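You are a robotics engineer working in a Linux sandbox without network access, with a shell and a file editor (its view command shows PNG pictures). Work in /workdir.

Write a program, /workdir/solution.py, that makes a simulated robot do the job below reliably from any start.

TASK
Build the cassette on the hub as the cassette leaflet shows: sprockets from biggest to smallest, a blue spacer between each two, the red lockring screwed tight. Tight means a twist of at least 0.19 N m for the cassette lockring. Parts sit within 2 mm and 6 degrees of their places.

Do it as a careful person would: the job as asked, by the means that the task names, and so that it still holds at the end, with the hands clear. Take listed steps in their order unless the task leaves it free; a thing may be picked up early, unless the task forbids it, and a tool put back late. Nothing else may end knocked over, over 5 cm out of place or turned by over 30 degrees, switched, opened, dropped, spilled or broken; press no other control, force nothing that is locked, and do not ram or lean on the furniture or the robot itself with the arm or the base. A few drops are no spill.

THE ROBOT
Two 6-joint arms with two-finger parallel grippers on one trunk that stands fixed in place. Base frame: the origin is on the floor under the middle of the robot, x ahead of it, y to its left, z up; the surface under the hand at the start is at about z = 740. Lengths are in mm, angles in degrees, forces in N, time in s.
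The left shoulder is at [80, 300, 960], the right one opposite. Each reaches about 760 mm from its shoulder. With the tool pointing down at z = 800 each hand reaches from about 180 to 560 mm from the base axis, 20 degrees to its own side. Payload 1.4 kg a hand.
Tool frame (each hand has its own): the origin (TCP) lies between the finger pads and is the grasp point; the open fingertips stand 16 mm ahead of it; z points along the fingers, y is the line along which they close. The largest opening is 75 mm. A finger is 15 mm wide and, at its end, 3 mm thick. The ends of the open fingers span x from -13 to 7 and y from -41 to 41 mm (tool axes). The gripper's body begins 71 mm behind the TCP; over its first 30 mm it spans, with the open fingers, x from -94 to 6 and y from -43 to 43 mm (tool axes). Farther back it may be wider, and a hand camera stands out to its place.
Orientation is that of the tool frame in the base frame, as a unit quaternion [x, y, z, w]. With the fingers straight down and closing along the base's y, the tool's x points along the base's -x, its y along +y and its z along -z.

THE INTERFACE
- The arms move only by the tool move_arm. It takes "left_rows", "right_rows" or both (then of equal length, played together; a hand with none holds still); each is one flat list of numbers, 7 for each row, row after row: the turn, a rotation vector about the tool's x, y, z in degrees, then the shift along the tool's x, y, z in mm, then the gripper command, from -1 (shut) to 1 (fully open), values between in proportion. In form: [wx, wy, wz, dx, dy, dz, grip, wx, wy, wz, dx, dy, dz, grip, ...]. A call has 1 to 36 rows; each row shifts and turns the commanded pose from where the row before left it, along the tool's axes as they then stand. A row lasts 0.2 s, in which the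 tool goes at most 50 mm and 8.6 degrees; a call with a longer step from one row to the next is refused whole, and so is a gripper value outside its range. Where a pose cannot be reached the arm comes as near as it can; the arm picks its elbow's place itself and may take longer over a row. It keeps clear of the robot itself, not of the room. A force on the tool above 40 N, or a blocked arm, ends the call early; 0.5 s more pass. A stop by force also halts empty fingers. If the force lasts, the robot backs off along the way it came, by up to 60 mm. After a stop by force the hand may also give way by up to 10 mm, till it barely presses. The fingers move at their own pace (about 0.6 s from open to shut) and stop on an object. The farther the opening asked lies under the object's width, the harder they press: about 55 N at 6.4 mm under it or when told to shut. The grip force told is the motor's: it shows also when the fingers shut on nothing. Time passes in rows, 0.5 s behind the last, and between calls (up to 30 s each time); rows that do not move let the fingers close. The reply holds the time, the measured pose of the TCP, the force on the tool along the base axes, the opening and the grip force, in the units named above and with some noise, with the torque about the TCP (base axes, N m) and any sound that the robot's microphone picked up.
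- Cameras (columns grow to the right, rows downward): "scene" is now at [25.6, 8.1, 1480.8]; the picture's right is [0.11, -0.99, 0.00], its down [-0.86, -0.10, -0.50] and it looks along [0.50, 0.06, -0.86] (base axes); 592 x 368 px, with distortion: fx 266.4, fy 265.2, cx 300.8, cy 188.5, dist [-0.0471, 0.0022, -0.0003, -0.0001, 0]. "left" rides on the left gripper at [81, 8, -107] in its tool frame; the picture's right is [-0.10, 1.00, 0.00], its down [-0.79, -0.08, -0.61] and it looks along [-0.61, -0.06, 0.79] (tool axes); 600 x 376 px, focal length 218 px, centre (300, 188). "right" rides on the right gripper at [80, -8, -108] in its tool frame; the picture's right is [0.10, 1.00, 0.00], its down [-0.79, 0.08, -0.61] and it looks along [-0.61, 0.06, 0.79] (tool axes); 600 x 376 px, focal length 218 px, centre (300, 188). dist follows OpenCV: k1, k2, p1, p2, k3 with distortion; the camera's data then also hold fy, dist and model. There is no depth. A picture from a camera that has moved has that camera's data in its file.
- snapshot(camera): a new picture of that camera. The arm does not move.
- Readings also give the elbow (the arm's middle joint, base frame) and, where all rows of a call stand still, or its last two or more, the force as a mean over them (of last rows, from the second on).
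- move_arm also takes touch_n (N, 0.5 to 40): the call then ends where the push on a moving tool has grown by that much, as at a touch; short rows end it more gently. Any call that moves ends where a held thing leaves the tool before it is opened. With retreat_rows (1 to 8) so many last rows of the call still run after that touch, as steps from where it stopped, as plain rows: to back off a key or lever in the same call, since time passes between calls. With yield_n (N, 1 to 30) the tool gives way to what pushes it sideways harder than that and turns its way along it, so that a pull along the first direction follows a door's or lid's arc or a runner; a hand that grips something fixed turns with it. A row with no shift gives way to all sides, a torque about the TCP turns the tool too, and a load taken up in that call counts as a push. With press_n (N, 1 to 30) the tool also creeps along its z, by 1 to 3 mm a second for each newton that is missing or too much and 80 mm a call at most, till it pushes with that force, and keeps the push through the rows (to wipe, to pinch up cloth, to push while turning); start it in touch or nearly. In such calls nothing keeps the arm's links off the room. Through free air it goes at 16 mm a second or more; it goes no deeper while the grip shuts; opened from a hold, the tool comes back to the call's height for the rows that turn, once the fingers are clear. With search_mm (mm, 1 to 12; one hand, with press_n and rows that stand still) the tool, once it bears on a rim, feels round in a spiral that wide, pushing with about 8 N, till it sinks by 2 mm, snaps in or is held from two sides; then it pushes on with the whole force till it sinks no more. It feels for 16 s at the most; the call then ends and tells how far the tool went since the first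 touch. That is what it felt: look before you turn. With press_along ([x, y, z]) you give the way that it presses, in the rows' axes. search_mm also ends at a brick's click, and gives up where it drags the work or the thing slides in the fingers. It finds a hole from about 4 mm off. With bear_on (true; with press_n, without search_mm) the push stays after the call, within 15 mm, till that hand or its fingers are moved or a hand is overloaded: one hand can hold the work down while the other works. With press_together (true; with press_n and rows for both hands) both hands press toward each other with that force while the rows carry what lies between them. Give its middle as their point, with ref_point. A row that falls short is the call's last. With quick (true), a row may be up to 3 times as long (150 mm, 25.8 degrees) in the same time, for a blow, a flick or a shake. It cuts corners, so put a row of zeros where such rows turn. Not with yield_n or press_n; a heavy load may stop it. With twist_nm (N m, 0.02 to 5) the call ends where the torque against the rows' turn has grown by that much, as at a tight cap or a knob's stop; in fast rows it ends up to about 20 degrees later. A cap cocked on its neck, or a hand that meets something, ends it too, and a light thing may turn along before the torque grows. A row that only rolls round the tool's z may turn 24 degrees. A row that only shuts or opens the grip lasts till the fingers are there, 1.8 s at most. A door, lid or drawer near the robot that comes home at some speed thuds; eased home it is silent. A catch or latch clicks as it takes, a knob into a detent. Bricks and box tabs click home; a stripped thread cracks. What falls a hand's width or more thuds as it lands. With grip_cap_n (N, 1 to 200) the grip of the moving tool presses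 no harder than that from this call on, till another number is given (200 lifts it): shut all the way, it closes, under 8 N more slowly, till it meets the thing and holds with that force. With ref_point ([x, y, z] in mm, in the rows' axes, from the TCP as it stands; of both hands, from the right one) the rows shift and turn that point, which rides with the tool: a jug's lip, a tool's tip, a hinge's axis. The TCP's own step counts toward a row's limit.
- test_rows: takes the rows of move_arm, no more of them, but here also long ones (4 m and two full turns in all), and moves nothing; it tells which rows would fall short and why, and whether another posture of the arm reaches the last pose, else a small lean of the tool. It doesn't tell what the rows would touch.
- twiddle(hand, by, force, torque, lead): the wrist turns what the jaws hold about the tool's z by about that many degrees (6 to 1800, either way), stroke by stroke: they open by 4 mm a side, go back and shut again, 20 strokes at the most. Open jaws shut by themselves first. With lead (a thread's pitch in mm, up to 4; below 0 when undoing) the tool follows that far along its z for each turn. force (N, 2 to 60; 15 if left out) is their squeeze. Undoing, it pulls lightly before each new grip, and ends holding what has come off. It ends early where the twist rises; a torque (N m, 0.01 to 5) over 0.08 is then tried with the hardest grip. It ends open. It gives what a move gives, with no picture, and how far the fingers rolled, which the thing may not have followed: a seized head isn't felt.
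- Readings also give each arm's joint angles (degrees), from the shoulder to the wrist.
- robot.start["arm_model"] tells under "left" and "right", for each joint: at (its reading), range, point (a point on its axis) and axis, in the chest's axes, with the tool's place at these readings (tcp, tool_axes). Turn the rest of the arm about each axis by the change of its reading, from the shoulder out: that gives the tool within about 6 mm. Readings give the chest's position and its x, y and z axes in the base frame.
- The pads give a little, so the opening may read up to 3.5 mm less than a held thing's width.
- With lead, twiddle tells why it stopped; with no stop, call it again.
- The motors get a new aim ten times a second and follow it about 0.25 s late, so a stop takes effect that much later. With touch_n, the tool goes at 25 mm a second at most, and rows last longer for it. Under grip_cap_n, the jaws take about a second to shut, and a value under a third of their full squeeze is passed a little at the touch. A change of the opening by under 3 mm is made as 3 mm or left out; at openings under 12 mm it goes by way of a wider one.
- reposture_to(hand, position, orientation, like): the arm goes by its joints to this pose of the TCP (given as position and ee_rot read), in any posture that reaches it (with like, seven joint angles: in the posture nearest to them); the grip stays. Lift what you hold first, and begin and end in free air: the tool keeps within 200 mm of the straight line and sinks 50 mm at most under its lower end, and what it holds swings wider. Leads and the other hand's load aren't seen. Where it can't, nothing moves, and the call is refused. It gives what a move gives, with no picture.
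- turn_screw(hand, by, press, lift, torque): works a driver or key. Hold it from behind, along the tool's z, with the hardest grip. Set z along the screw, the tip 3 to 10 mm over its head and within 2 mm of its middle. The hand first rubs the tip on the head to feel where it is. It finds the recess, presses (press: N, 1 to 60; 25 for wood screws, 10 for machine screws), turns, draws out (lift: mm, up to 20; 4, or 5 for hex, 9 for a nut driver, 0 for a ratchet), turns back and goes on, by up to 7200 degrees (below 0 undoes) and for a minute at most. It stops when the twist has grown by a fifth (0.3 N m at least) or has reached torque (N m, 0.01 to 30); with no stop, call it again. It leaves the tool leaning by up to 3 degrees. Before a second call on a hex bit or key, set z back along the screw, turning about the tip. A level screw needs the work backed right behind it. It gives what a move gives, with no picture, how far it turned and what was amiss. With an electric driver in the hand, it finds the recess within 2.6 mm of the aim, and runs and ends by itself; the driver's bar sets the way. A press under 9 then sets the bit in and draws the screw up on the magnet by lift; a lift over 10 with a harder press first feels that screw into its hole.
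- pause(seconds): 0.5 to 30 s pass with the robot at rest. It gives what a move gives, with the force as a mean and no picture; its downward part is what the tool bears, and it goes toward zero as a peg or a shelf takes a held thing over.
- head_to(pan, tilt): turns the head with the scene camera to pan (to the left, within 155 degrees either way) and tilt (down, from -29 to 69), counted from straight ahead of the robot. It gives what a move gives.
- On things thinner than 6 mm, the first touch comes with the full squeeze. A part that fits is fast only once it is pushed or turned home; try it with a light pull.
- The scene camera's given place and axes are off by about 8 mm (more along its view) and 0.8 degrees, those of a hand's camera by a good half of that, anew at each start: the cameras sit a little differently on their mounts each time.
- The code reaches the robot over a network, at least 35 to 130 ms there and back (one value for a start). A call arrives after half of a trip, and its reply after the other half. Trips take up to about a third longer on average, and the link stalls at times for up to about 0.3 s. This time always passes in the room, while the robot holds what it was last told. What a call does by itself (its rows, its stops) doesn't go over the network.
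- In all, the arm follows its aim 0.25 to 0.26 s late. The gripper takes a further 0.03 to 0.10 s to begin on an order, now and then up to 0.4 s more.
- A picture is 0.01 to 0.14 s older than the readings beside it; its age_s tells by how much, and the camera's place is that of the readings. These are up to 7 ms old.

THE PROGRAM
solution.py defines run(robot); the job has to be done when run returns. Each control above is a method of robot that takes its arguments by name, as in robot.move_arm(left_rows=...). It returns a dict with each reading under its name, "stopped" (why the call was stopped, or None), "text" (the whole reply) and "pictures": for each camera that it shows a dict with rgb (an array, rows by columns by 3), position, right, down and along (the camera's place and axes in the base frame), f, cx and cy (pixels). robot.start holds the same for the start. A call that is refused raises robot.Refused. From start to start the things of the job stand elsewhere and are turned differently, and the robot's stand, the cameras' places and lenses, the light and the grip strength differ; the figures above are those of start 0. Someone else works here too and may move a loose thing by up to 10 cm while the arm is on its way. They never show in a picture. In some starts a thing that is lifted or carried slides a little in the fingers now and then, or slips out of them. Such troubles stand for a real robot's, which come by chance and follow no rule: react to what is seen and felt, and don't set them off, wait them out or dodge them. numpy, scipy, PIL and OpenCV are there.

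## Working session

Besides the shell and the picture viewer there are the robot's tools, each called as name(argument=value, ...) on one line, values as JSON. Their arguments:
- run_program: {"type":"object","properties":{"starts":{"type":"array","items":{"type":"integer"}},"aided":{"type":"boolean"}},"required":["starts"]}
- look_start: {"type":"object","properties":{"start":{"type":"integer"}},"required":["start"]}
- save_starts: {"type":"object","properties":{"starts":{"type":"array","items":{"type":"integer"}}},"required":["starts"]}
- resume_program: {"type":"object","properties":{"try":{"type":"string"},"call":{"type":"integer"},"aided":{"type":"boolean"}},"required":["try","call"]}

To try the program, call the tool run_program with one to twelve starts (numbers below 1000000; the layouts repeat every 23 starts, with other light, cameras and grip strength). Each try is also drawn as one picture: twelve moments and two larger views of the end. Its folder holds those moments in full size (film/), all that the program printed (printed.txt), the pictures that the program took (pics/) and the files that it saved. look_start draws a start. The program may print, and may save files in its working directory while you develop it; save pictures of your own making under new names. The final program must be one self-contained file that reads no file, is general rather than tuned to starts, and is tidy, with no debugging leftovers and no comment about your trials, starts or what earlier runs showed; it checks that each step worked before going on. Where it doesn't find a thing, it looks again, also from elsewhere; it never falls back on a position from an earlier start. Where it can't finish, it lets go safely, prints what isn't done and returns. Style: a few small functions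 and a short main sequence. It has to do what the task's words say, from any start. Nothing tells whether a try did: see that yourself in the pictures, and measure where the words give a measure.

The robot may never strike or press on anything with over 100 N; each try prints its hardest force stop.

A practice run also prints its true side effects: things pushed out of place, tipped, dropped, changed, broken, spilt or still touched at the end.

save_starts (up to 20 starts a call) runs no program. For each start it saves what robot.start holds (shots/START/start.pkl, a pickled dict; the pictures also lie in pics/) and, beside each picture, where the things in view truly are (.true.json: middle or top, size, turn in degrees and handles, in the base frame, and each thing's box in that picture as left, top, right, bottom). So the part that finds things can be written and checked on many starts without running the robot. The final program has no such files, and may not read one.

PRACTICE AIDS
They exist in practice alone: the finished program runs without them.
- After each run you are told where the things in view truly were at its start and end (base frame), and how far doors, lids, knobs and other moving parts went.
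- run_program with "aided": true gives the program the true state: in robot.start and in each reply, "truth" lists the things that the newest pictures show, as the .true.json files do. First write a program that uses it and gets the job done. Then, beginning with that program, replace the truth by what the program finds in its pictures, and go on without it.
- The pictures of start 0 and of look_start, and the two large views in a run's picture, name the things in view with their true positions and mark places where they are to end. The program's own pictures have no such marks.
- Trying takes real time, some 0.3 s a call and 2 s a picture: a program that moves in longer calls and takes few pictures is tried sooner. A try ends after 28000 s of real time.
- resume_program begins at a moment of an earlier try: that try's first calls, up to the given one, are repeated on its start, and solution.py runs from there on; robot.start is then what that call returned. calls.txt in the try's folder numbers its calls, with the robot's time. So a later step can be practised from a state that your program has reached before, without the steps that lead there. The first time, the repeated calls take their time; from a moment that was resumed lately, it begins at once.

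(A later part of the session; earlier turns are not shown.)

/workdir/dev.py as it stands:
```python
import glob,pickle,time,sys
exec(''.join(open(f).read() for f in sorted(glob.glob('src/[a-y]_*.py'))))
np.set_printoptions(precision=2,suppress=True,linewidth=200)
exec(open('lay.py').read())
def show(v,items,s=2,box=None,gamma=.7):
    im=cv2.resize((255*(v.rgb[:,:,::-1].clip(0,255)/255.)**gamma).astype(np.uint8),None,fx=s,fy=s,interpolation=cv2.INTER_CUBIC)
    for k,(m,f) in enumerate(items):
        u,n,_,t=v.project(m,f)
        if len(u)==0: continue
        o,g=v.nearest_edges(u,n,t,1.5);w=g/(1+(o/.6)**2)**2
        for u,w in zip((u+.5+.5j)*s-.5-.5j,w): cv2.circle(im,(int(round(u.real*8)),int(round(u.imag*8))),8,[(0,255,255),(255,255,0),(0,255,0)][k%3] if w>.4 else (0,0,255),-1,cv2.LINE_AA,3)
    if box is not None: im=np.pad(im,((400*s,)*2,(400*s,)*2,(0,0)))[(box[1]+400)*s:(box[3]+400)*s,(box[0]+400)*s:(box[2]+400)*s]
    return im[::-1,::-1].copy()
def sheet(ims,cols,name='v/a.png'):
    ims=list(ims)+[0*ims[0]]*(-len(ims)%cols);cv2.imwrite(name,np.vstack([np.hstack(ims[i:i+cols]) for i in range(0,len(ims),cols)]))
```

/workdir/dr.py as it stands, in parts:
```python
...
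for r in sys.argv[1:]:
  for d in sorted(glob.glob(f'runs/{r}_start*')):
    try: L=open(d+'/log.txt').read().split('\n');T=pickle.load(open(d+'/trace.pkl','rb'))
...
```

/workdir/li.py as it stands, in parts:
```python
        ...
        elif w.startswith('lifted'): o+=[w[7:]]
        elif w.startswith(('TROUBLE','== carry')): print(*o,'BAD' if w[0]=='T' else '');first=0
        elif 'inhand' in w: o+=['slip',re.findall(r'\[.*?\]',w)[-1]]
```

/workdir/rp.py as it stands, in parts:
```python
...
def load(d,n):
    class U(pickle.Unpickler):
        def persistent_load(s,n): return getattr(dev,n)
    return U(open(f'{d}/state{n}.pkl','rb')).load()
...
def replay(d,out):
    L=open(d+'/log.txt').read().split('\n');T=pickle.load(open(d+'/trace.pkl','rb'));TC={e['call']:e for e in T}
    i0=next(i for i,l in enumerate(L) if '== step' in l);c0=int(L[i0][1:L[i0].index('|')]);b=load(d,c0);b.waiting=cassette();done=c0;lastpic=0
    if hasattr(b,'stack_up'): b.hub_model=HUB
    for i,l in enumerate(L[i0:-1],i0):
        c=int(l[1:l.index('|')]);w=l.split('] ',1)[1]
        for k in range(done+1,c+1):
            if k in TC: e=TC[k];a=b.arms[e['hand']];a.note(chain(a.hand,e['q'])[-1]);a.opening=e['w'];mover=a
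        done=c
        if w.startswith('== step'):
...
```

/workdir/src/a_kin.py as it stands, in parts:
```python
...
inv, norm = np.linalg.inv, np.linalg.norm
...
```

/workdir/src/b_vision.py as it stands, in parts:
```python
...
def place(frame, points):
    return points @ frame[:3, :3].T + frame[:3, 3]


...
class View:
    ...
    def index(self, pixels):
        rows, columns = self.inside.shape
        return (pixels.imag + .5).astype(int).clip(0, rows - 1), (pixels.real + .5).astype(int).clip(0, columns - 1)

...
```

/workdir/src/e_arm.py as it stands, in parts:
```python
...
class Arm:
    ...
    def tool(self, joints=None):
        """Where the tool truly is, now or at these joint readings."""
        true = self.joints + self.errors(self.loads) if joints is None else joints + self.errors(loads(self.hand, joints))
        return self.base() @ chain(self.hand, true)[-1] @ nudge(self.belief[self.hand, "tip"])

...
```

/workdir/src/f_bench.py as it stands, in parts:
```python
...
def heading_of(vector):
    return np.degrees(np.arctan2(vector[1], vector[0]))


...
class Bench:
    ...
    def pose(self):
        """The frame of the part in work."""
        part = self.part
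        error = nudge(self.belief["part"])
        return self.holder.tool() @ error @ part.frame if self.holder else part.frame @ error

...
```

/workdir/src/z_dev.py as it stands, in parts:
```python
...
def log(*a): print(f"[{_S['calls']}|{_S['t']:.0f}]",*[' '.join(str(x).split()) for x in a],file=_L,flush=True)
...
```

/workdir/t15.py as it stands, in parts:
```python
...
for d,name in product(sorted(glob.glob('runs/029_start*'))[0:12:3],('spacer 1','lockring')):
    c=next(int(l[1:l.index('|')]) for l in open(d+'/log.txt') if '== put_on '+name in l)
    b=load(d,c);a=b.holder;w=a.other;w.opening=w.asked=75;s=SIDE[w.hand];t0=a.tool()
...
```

run_program(starts=[78,16,69])

```text
start 78: the program ran to its end; ended at 165 s after 76 calls; force stops 0; side effects: none; picture: runs/035_start78/film.png
truly, at the start (base frame, mm): twenty-eight tooth sprocket middle [585.0, 165.0, 811.0], turned -87.0 degrees; cassette spacer middle [523.0, -83.0, 763.0], turned -87.0 degrees; twenty-five tooth sprocket middle [571.0, 413.0, 805.0], turned -87.0 degrees; cassette spacer middle [527.0, -158.0, 763.0], turned -87.0 degrees; twenty-three tooth sprocket middle [611.0, -293.0, 801.0], turned -87.0 degrees; cassette spacer middle [531.0, -233.0, 763.0], turned -87.0 degrees; twenty-one tooth sprocket middle [597.0, -52.0, 797.0], turned -87.0 degrees; cassette spacer middle [536.0, -308.0, 763.0], turned -87.0 degrees; nineteen tooth sprocket middle [578.0, 291.0, 793.0], turned -87.0 degrees; cassette spacer middle [448.0, -88.0, 763.0], turned -87.0 degrees; seventeen tooth sprocket middle [604.0, -170.0, 789.0], turned -87.0 degrees; cassette spacer middle [452.0, -162.0, 763.0], turned -87.0 degrees; fifteen tooth sprocket middle [462.0, 333.0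, 763.0], turned 18.0 degrees; cassette spacer middle [457.0, -237.0, 763.0], turned -87.0 degrees; fourteen tooth sprocket middle [457.0, 424.0, 763.0], turned 11.0 degrees; cassette spacer middle [461.0, -312.0, 763.0], turned -87.0 degrees
truly, at the end (base frame, mm): twenty-eight tooth sprocket middle [497.0, 68.0, 829.0], turned -10.0 degrees; cassette spacer middle [523.0, -83.0, 763.0], turned -87.0 degrees; twenty-five tooth sprocket middle [466.0, 44.0, 884.0], turned -87.0 degrees; cassette spacer middle [527.0, -158.0, 763.0], turned -87.0 degrees; twenty-three tooth sprocket middle [611.0, -293.0, 801.0], turned -87.0 degrees; cassette spacer middle [531.0, -233.0, 763.0], turned -87.0 degrees; twenty-one tooth sprocket middle [597.0, -52.0, 797.0], turned -87.0 degrees; cassette spacer middle [536.0, -308.0, 763.0], turned -87.0 degrees; nineteen tooth sprocket middle [578.0, 291.0, 793.0], turned -87.0 degrees; cassette spacer middle [448.0, -88.0, 763.0], turned -87.0 degrees; seventeen tooth sprocket middle [604.0, -170.0, 789.0], turned -87.0 degrees; cassette spacer middle [452.0, -162.0, 763.0], turned -87.0 degrees; fifteen tooth sprocket middle [462.0, 333.0, 763.0], turned 18.0 degrees; cassette spacer middle [457.0, -237.0, 763.0], turned -87.0 degrees; fourteen tooth sprocket middle [457.0, 424.0, 763.0], turned 11.0 degrees; cassette spacer middle [461.0, -312.0, 763.0], turned -87.0 degrees
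The cassette is built and its lockring is tight.

start 16: the program ran to its end; ended at 171 s after 74 calls; force stops 0; side effects: none; picture: runs/035_start16/film.png
truly, at the start (base frame, mm): twenty-eight tooth sprocket middle [579.0, 206.0, 811.0], turned -88.0 degrees; cassette spacer middle [513.0, -42.0, 763.0], turned -88.0 degrees; twenty-five tooth sprocket middle [569.0, 453.0, 805.0], turned -88.0 degrees; cassette spacer middle [516.0, -117.0, 763.0], turned -88.0 degrees; twenty-three tooth sprocket middle [598.0, -253.0, 801.0], turned -88.0 degrees; cassette spacer middle [519.0, -192.0, 763.0], turned -88.0 degrees; twenty-one tooth sprocket middle [588.0, -12.0, 797.0], turned -88.0 degrees; cassette spacer middle [522.0, -267.0, 763.0], turned -88.0 degrees; nineteen tooth sprocket middle [574.0, 332.0, 793.0], turned -88.0 degrees; cassette spacer middle [438.0, -45.0, 763.0], turned -88.0 degrees; seventeen tooth sprocket middle [593.0, -130.0, 789.0], turned -88.0 degrees; cassette spacer middle [441.0, -120.0, 763.0], turned -88.0 degrees; fifteen tooth sprocket middle [458.0, 375.0, 763.0], turned 17.0 degrees; cassette spacer middle [444.0, -195.0, 763.0], turned -88.0 degrees; fourteen tooth sprocket middle [454.0, 467.0, 763.0], turned 10.0 degrees; cassette spacer middle [447.0, -270.0, 763.0], turned -88.0 degrees
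truly, at the end (base frame, mm): twenty-eight tooth sprocket middle [503.0, 60.0, 803.0], turned 58.0 degrees; cassette spacer middle [513.0, -42.0, 763.0], turned -88.0 degrees; twenty-five tooth sprocket middle [457.0, 87.0, 887.0], turned -88.0 degrees; cassette spacer middle [516.0, -117.0, 763.0], turned -88.0 degrees; twenty-three tooth sprocket middle [598.0, -253.0, 801.0], turned -88.0 degrees; cassette spacer middle [519.0, -192.0, 763.0], turned -88.0 degrees; twenty-one tooth sprocket middle [588.0, -12.0, 797.0], turned -88.0 degrees; cassette spacer middle [522.0, -267.0, 763.0], turned -88.0 degrees; nineteen tooth sprocket middle [574.0, 332.0, 793.0], turned -88.0 degrees; cassette spacer middle [438.0, -45.0, 763.0], turned -88.0 degrees; seventeen tooth sprocket middle [593.0, -130.0, 789.0], turned -88.0 degrees; cassette spacer middle [441.0, -120.0, 763.0], turned -88.0 degrees; fifteen tooth sprocket middle [458.0, 375.0, 763.0], turned 17.0 degrees; cassette spacer middle [444.0, -195.0, 763.0], turned -88.0 degrees; fourteen tooth sprocket middle [454.0, 467.0, 763.0], turned 10.0 degrees; cassette spacer middle [447.0, -270.0, 763.0], turned -88.0 degrees
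The cassette is built and its lockring is tight.

start 69: the program ran to its end; ended at 170 s after 80 calls; force stops 0; side effects: none; picture: runs/035_start69/film.png
truly, at the start (base frame, mm): twenty-eight tooth sprocket middle [548.0, 152.0, 811.0], turned -85.0 degrees; cassette spacer middle [494.0, -98.0, 763.0], turned -85.0 degrees; twenty-five tooth sprocket middle [527.0, 400.0, 805.0], turned -85.0 degrees; cassette spacer middle [500.0, -173.0, 763.0], turned -85.0 degrees; twenty-three tooth sprocket middle [588.0, -305.0, 801.0], turned -85.0 degrees; cassette spacer middle [506.0, -247.0, 763.0], turned -85.0 degrees; twenty-one tooth sprocket middle [567.0, -65.0, 797.0], turned -85.0 degrees; cassette spacer middle [513.0, -322.0, 763.0], turned -85.0 degrees; nineteen tooth sprocket middle [537.0, 278.0, 793.0], turned -85.0 degrees; cassette spacer middle [419.0, -104.0, 763.0], turned -85.0 degrees; seventeen tooth sprocket middle [577.0, -182.0, 789.0], turned -85.0 degrees; cassette spacer middle [425.0, -179.0, 763.0], turned -85.0 degrees; fifteen tooth sprocket middle [420.0, 316.0, 763.0], turned 20.0 degrees; cassette spacer middle [432.0, -254.0, 763.0], turned -85.0 degrees; fourteen tooth sprocket middle [412.0, 408.0, 763.0], turned 13.0 degrees; cassette spacer middle [438.0, -328.0, 763.0], turned -85.0 degrees
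truly, at the end (base frame, mm): twenty-eight tooth sprocket middle [433.0, 28.0, 850.0], turned -85.0 degrees; cassette spacer middle [494.0, -98.0, 763.0], turned -85.0 degrees; twenty-five tooth sprocket middle [432.0, 21.0, 889.0], turned -98.0 degrees; cassette spacer middle [500.0, -173.0, 763.0], turned -85.0 degrees; twenty-three tooth sprocket middle [588.0, -305.0, 801.0], turned -85.0 degrees; cassette spacer middle [506.0, -247.0, 763.0], turned -85.0 degrees; twenty-one tooth sprocket middle [567.0, -65.0, 797.0], turned -85.0 degrees; cassette spacer middle [513.0, -322.0, 763.0], turned -85.0 degrees; nineteen tooth sprocket middle [537.0, 278.0, 793.0], turned -85.0 degrees; cassette spacer middle [419.0, -104.0, 763.0], turned -85.0 degrees; seventeen tooth sprocket middle [577.0, -182.0, 789.0], turned -85.0 degrees; cassette spacer middle [425.0, -179.0, 763.0], turned -85.0 degrees; fifteen tooth sprocket middle [420.0, 316.0, 763.0], turned 20.0 degrees; cassette spacer middle [432.0, -254.0, 763.0], turned -85.0 degrees; fourteen tooth sprocket middle [412.0, 408.0, 763.0], turned 13.0 degrees; cassette spacer middle [438.0, -328.0, 763.0], turned -85.0 degrees
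The cassette is built and its lockring is tight.
```

```bash
cd /workdir && for s in 78 16 69; do grep 'HOLD\|inhand\|grip (0\|plan\|!!' runs/035_start$s/log.txt | sed 's/nudge.*inhand//; s/ q \[.*//' | cut -c1-100 | awk '/HOLD/{printf "%s ",$0;next}1'; echo; done
```

```text
[14|35] plan left [-32. -3.] depth 13.2 [-16.9 52. 110.1 -58.9 -8.4 107. ] cost -6
[22|48] grip (0, 22) -> 45.7 19.9
[24|51] part 0.61  [ -1.5 -36.2 10.3] [-0.7 -0.4 -0.5]
[26|58] part 0.62  [ -1.5 -36.2 10.3] [-0.7 -0.4 -0.6]
[27|62] HOLD 22 45.0 21.5 [28|62] part 0.61  [ -1.5 -36.1 10.3] [-0.8 -0.5 -0.6]
[29|66] HOLD 22 45.0 21.9 [30|66] part 0.61  [ -1.5 -36.1 10.3] [-0.8 -0.5 -0.6]
[31|70] HOLD 16 45.2 17.3 [32|70] part 0.61  [ -1.5 -36.2 10.3] [-0.7 -0.5 -0.6]
[33|74] HOLD 12 45.2 11.1 [34|74] part 0.61  [ -1.5 -36.2 10.4] [-0.8 -0.5 -0.6]
[35|78] HOLD 9 45.2 12.3 [36|78] part 0.62  [ -1.6 -36.2 10.4] [-0.8 -0.5 -0.6]
[37|81] !! move_arm ['stopped in row 3 (left hand): the held thing left the tool; the commanded pose
[41|85] plan left [-34.9 -3. ] depth 13.0 [ 23.9 55.4 107.2 -59.2 -53.4 106.1] cost -1
[52|103] grip (0, 22) -> 40.1 21.2
[54|105] part 0.52  [ -1.4 -32.6 7.6] [ 0.4 -0.4 0.2]
[56|114] part 0.57  [ -1. -32.6 8.5] [-0.3 -3.1 0.7]
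[57|118] HOLD 22 40.0 19.9 [58|118] part 0.57  [ -1. -32.7 8.6] [-0.3 -3.1 0.7]
[59|122] HOLD 22 40.0 19.5 [60|122] part 0.56  [ -1. -32.7 8.5] [-0.4 -3.1 0.7]
[61|126] HOLD 16 39.8 19.4 [62|126] part 0.57  [ -1. -32.7 8.6] [-0.4 -3.1 0.7]
[63|130] HOLD 12 40.0 12.1 [64|130] part 0.57  [ -1. -32.7 8.6] [-0.4 -3.1 0.7]
[65|134] HOLD 9 40.0 11.5 [66|134] part 0.57  [ -1. -32.7 8.6] [-0.4 -3.1 0.7]
[67|138] HOLD 7 40.0 5.9 [68|141] HOLD 5 40.0 6.0 [69|145] HOLD 4 40.0 6.0 [70|148] HOLD 3 40.0 6.1 [71|152] HOLD 2 40.0 6.6 [72|157] HOLD 1 40.0 5.8 
[14|37] plan left [-32. -3.] depth 13.2 [-11. 48.4 118.4 -64.4 -15.4 109.9] cost 1
[23|52] grip (0, 22) -> 46.3 20.3
[25|54] part 0.59  [ -2. -36.1 7. ] [-0.2 0.2 0.1]
[27|62] part 0.50  [ -1.9 -36.2 6.9] [-0.1 0. 0.2]
[27|62] part 0.50  [ -1.9 -36.2 6.8] [-0.1 0. 0.2]
[27|62] part 0.49  [ -1.9 -36.2 6.8] [-0.1 0. 0.2]
[28|66] HOLD 22 46.3 19.6 [29|66] part 0.49  [ -1.9 -36.2 6.8] [-0.1 -0.1 0.2]
[29|66] part 0.48  [ -1.9 -36.2 6.8] [-0.1 -0.1 0.2]
[29|66] part 0.48  [ -1.9 -36.1 6.8] [-0.1 -0.1 0.2]
[30|70] HOLD 22 46.3 19.8 [31|70] part 0.53  [ -1.9 -36.1 6.9] [-0.2 -0.1 0.1]
[32|75] HOLD 16 46.3 20.8 [33|75] part 0.50  [ -1.9 -36.2 6.8] [-0.1 -0.1 0.1]
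[33|75] part 0.50  [ -1.9 -36.2 6.8] [-0.1 -0.1 0.1]
[33|75] part 0.50  [ -1.9 -36.2 6.8] [-0.1 -0.1 0.1]
[34|79] HOLD 12 46.5 10.9 [35|79] part 0.46  [ -1.9 -36.1 6.9] [-0.1 -0.3 0.2]
[35|79] part 0.46  [ -1.9 -36.1 6.8] [-0.1 -0.3 0.2]
[35|79] part 0.46  [ -1.9 -36.1 6.8] [-0.1 -0.3 0.2]
[36|84] HOLD 9 46.5 11.5 [37|84] part 0.50  [ -2. -36.1 7. ] [-0.2 -0.3 0.2]
[37|84] part 0.51  [ -2. -36.1 7.1] [-0.2 -0.3 0.1]
[37|84] part 0.51  [ -2. -36.1 7.1] [-0.2 -0.3 0.1]
[38|86] !! move_arm ['stopped in row 3 (left hand): the held thing left the tool; the commanded pose
[42|90] plan left [-32. -3.] depth 13.0 [ 31.3 54.8 107. -60.9 -60.1 105. ] cost -0
[50|107] grip (0, 22) -> 40.0 15.3
[52|109] part 0.59  [ -1.6 -33.2 8.6] [ 1. -0.2 0.2]
[54|118] part 0.45  [ -1.3 -33.3 8.2] [ 1.6 -0.1 0.2]
[54|118] part 0.45  [ -1.3 -33.3 8.2] [ 1.6 -0.1 0.2]
[54|118] part 0.45  [ -1.2 -33.3 8.1] [ 1.6 -0.1 0.2]
[55|122] HOLD 22 39.3 20.4 [56|122] part 0.43  [ -0.4 -33.4 8.4] [ 1.3 -0.2 1.3]
[56|122] part 0.43  [ -0.5 -33.5 8.5] [ 1.4 -0.2 1.4]
[56|122] part 0.43  [ -0.5 -33.5 8.6] [ 1.4 -0.2 1.4]
[57|127] HOLD 22 39.3 20.5 [58|127] part 0.40  [ -0.3 -33.5 8.4] [ 1.3 -0.1 1.4]
[58|127] part 0.41  [ -0.4 -33.6 8.5] [ 1.4 -0.1 1.4]
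[58|127] part 0.41  [ -0.5 -33.6 8.6] [ 1.4 -0.1 1.4]
[59|131] HOLD 16 39.3 16.2 [60|131] part 0.42  [ -0.4 -33.5 8.5] [ 1.3 -0.1 1.4]
[60|131] part 0.42  [ -0.5 -33.5 8.6] [ 1.3 -0.1 1.4]
[60|131] part 0.43  [ -0.5 -33.5 8.6] [ 1.3 -0.1 1.4]
[61|136] HOLD 12 39.3 15.9 [62|136] part 0.43  [ -0.5 -33.5 8.6] [ 1.2 -0.1 1.3]
[62|136] part 0.43  [ -0.5 -33.5 8.6] [ 1.2 -0.1 1.3]
[62|136] part 0.43  [ -0.5 -33.5 8.6] [ 1.2 -0.1 1.3]
[63|140] HOLD 9 39.3 10.8 [64|140] part 0.40  [ -0.4 -33.5 8.5] [ 1.3 -0.1 1.4]
[64|140] part 0.40  [ -0.3 -33.4 8.4] [ 1.3 -0. 1.4]
[64|140] part 0.40  [ -0.3 -33.4 8.4] [ 1.3 -0. 1.4]
[65|145] HOLD 7 39.3 11.2 [66|148] HOLD 5 39.5 6.4 [67|152] HOLD 4 39.5 6.6 [68|156] HOLD 3 39.5 6.5 [69|159] HOLD 2 39.5 5.4 [70|163] HOLD 1 39.5 5.5 
[14|34] plan left [-37.9 -3. ] depth 13.2 [-20.4 44.1 122.9 -64. -10.5 110.7] cost 3
[27|52] grip (0, 22) -> 46.2 21.2
[29|54] part 0.53  [ -1.7 -36.3 8.3] [-0.9 -0.6 -0.8]
[31|62] part 0.58  [ -1.5 -36.3 8. ] [-0.9 -0.6 -0.7]
[32|66] HOLD 22 43.6 18.4 [33|66] part 0.13 FAIL  [ -1.5 -36.3 8. ] [-0.9 -0.6 -0.7]
[33|66] part 0.58  [ -1.9 -36.4 15.5] [ -7.4 -18.1 0.7]
[34|70] HOLD 22 43.6 18.1 [35|70] part 0.59  [ -1.5 -36.6 15.9] [ -7.5 -18.1 0.7]
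[36|75] HOLD 16 43.6 18.5 [37|75] part 0.59  [ -1.5 -36.7 16. ] [ -7.5 -18.1 0.7]
[38|79] HOLD 12 43.8 12.0 [39|79] part 0.59  [ -1.6 -36.7 16. ] [ -7.5 -18.3 0.6]
[40|83] HOLD 9 43.8 11.7 [41|83] part 0.59  [ -1.6 -36.7 16.1] [ -7.5 -18.3 0.7]
[42|87] HOLD 7 44.0 6.5 [43|90] HOLD 5 44.0 6.1 [44|94] HOLD 4 44.0 6.3 [45|98] HOLD 3 44.0 6.6 [46|101] HOLD 2 44.0 5.6 [47|105] HOLD 1 44.0 5.7 [50|108] plan left [-37.8 -6. ] depth 14.0 [ 27.9 46.6 123.4 -65.4 -60.4 110.7] cost 16
[59|125] grip (0, 22) -> 40.2 19.8
[61|127] part 0.46  [ -0.8 -33. 8.1] [ 0.2 -0.2 -0.1]
[61|127] part 0.46  [ -0.8 -33. 8.1] [ 0.2 -0.2 -0.1]
[61|127] part 0.46  [ -0.9 -33. 8.2] [ 0.2 -0.3 -0.1]
[64|137] part 0.50  [ -0.5 -32.9 7.9] [ 0.2 -0.3 -0.1]
[64|137] part 0.50  [ -0.4 -32.8 7.7] [ 0.2 -0.3 -0.1]
[64|137] part 0.50  [ -0.4 -32.8 7.7] [ 0.1 -0.3 -0.1]
[65|142] HOLD 22 40.2 19.2 [66|142] part 0.50  [ -0.5 -32.9 7.9] [ 0.1 -0.3 -0.1]
[66|142] part 0.50  [ -0.5 -32.9 7.9] [ 0.1 -0.3 -0.1]
[66|142] part 0.50  [ -0.5 -32.9 7.9] [ 0.1 -0.4 -0.2]
[67|146] HOLD 22 40.2 19.4 [68|146] part 0.49  [ -0.6 -32.9 8. ] [ 0.1 -0.4 -0.1]
[68|146] part 0.49  [ -0.7 -33. 8. ] [ 0.1 -0.4 -0.1]
[68|146] part 0.49  [ -0.7 -33. 8.1] [ 0.1 -0.4 -0.1]
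[69|150] HOLD 16 40.2 19.4 [70|150] part 0.49  [ -0.6 -32.9 8. ] [ 0.1 -0.4 -0.1]
[70|150] part 0.49  [ -0.6 -32.9 8. ] [ 0.1 -0.4 -0.1]
[70|150] part 0.49  [ -0.6 -32.9 8. ] [ 0.1 -0.4 -0.1]
[71|155] HOLD 12 40.2 11.2 [72|155] part 0.52  [ -0.6 -32.8 8. ] [ 0. -0.5 -0.2]
[73|159] HOLD 9 40.2 11.4 [74|159] part 0.52  [ -0.5 -32.8 7.8] [ 0. -0.5 -0.2]
[74|159] part 0.52  [ -0.4 -32.8 7.8] [ 0. -0.5 -0.1]
[74|159] part 0.51  [ -0.4 -32.8 7.8] [ 0. -0.5 -0.1]
[75|160] !! move_arm ['stopped in row 3 (left hand): the held thing left the tool; the commanded pos
```

```bash
cd /workdir && cat > t17.py <<'E'
# wall grip table: phase of the inner finger against the notches, opening
from rp import *
rows=[]
for r in sys.argv[1:]:
  for d in sorted(glob.glob(f'runs/{r}_start*')):
    L=open(d+'/log.txt').read().split('\n');T=pickle.load(open(d+'/trace.pkl','rb'))
    for i,l in enumerate(L):
        if '== carry' in l and 'tooth' in l and 'lifted' in ' '.join(L[i-6:i]):
            c=int(l[1:l.index('|')])
            try: b=load(d,c)
            except Exception: continue
            p=b.part;a=b.holder
            if not p.wide or not a: continue
            g=inv(b.pose())@a.tool();s=np.sign(-(inv(g))[1,3]);out=g[:3,1]*s
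            ph=(heading_of(out))%40-20;dep=-place(g,np.array([6,-s*a.opening/2,16]))[2]
            j=next((j for j in range(i+1,len(L)) if '== put_on' in L[j] or 'TROUBLE' in L[j] or 'grip (' in L[j]),len(L)-2);c2=int(L[j][1:L[j].index('|')])
            w=[e['w'] for e in T if e['hand']==a.hand and c-3<=e['call']<=c2 and e['g']>5]
            ih=[np.array(re.findall(r'-?\d+\.\d*',x.split('inhand')[1]),float) for x in L[i-3:j] if 'inhand' in x]
            rows.append((ph,d[5:].replace('_start','/'),p.teeth,a.hand[0],abs(np.degrees(np.arcsin(g[2,:2]))),dep,a.opening-p.radius+13.9,min(w)-a.opening,norm(ih[-1]-ih[0]),'DROP'*('left the tool' in L[j])))
pickle.dump(rows,open('v/wg.pkl','wb'))
R=np.array([(r[0],r[2],r[5],r[6],r[7],r[8],r[4][0]) for r in rows])
for lo in range(-20,20,4):
    m=(R[:,0]>=lo)&(R[:,0]<lo+4)
    if m.any(): print(lo,m.sum(),'depth',R[m,2].mean().round(1),'open',np.percentile(R[m,3],[10,50,90]).round(1),'shrink',R[m,4].min().round(1),'moved',np.percentile(R[m,5],[50,90]).round(1),'teeth',sorted(set(R[m,1].astype(int).tolist())))
for r in rows:
    if r[9] or r[8]>4 or r[7]<-.8: print(*[np.round(x,1) if not isinstance(x,str) else x for x in r])
E
python3 t17.py 029 032 035
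```

```text
-20 16 depth 11.4 open [-0.   0.4  0.5] shrink -0.5 moved [0.3 0.5] teeth [17, 19, 23, 25, 28]
-16 23 depth 11.7 open [-0.1  0.1  0.5] shrink -0.5 moved [0.6 1.8] teeth [17, 23, 25]
-12 5 depth 9.1 open [-1.1 -1.1 -0. ] shrink -0.4 moved [0.6 2.2] teeth [17, 25]
-8 6 depth 12.7 open [-1.3 -1.1 -1. ] shrink -0.2 moved [0.4 8.9] teeth [17, 19, 21]
-4 20 depth 11.3 open [-1.8 -1.6 -1.2] shrink -0.4 moved [0.4 2.7] teeth [17, 19, 21]
0 25 depth 11.8 open [-1.8 -1.4 -1.2] shrink -0.4 moved [0.3 0.9] teeth [19, 21, 23]
4 16 depth 11.7 open [-1.4 -1.  -0.8] shrink -2.3 moved [0.2 0.6] teeth [17, 23, 25, 28]
8 17 depth 11.8 open [-0.7 -0.2  0.2] shrink -2.2 moved [0.5 2.2] teeth [17, 23, 25, 28]
12 15 depth 10.6 open [-0.7 -0.2  0.2] shrink -0.5 moved [0.3 1.5] teeth [19, 25, 28]
16 1 depth 11.8 open [0.6 0.6 0.6] shrink -0.2 moved [0.4 0.4] teeth [28]
2.9 029/23 19 l [37.5  6. ] 11.8 -1.4 -0.3 4.3 
7.3 029/24 28 l [31.9  4.2] 10.9 -0.7 -2.3 15.8 
-4.5 029/30 19 l [51.7  2. ] 18.7 -1.2 0.0 15.6 
11.1 032/16 28 l [31.7  3.2] 12.2 -0.0 0.0 0.0 DROP
13.3 032/69 25 l [37.8  6.7] 11.1 -0.2 0.0 0.0 DROP
-15.2 032/71 17 r [37.6  5.9] 11.2 0.1 -0.4 18.8 
15.5 032/78 28 l [32.2  3.9] 11.0 0.1 0.0 0.1 DROP
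9.7 032/82 23 r [35.1  3. ] 11.6 -0.1 -1.4 4.2 
10.2 035/16 28 l [32.1  2.8] 12.5 0.3 0.0 0.5 DROP
8.9 035/69 28 l [37.3  3.1] 11.5 -0.2 -2.2 20.5 
-14.9 035/69 25 l [37.7  5.6] 11.6 0.2 0.0 0.6 DROP
14.4 035/78 28 l [31.5  3.4] 9.6 -0.8 -0.2 0.2 DROP
```

```bash
cd /workdir && ls src && wc -l src/*.py && cat mk.sh
```

```text
a_kin.py
b_vision.py
c_scene.py
d_track.py
e_arm.py
f_bench.py
g_task.py
z_dev.py
z_modes.py
   97 src/a_kin.py
  195 src/b_vision.py
   75 src/c_scene.py
   49 src/d_track.py
  186 src/e_arm.py
  234 src/f_bench.py
  568 src/g_task.py
  122 src/z_dev.py
   14 src/z_modes.py
 1540 total
cat src/[a-z]_*.py > solution.py && python3 -c "import ast;ast.parse(open('solution.py').read())"
```

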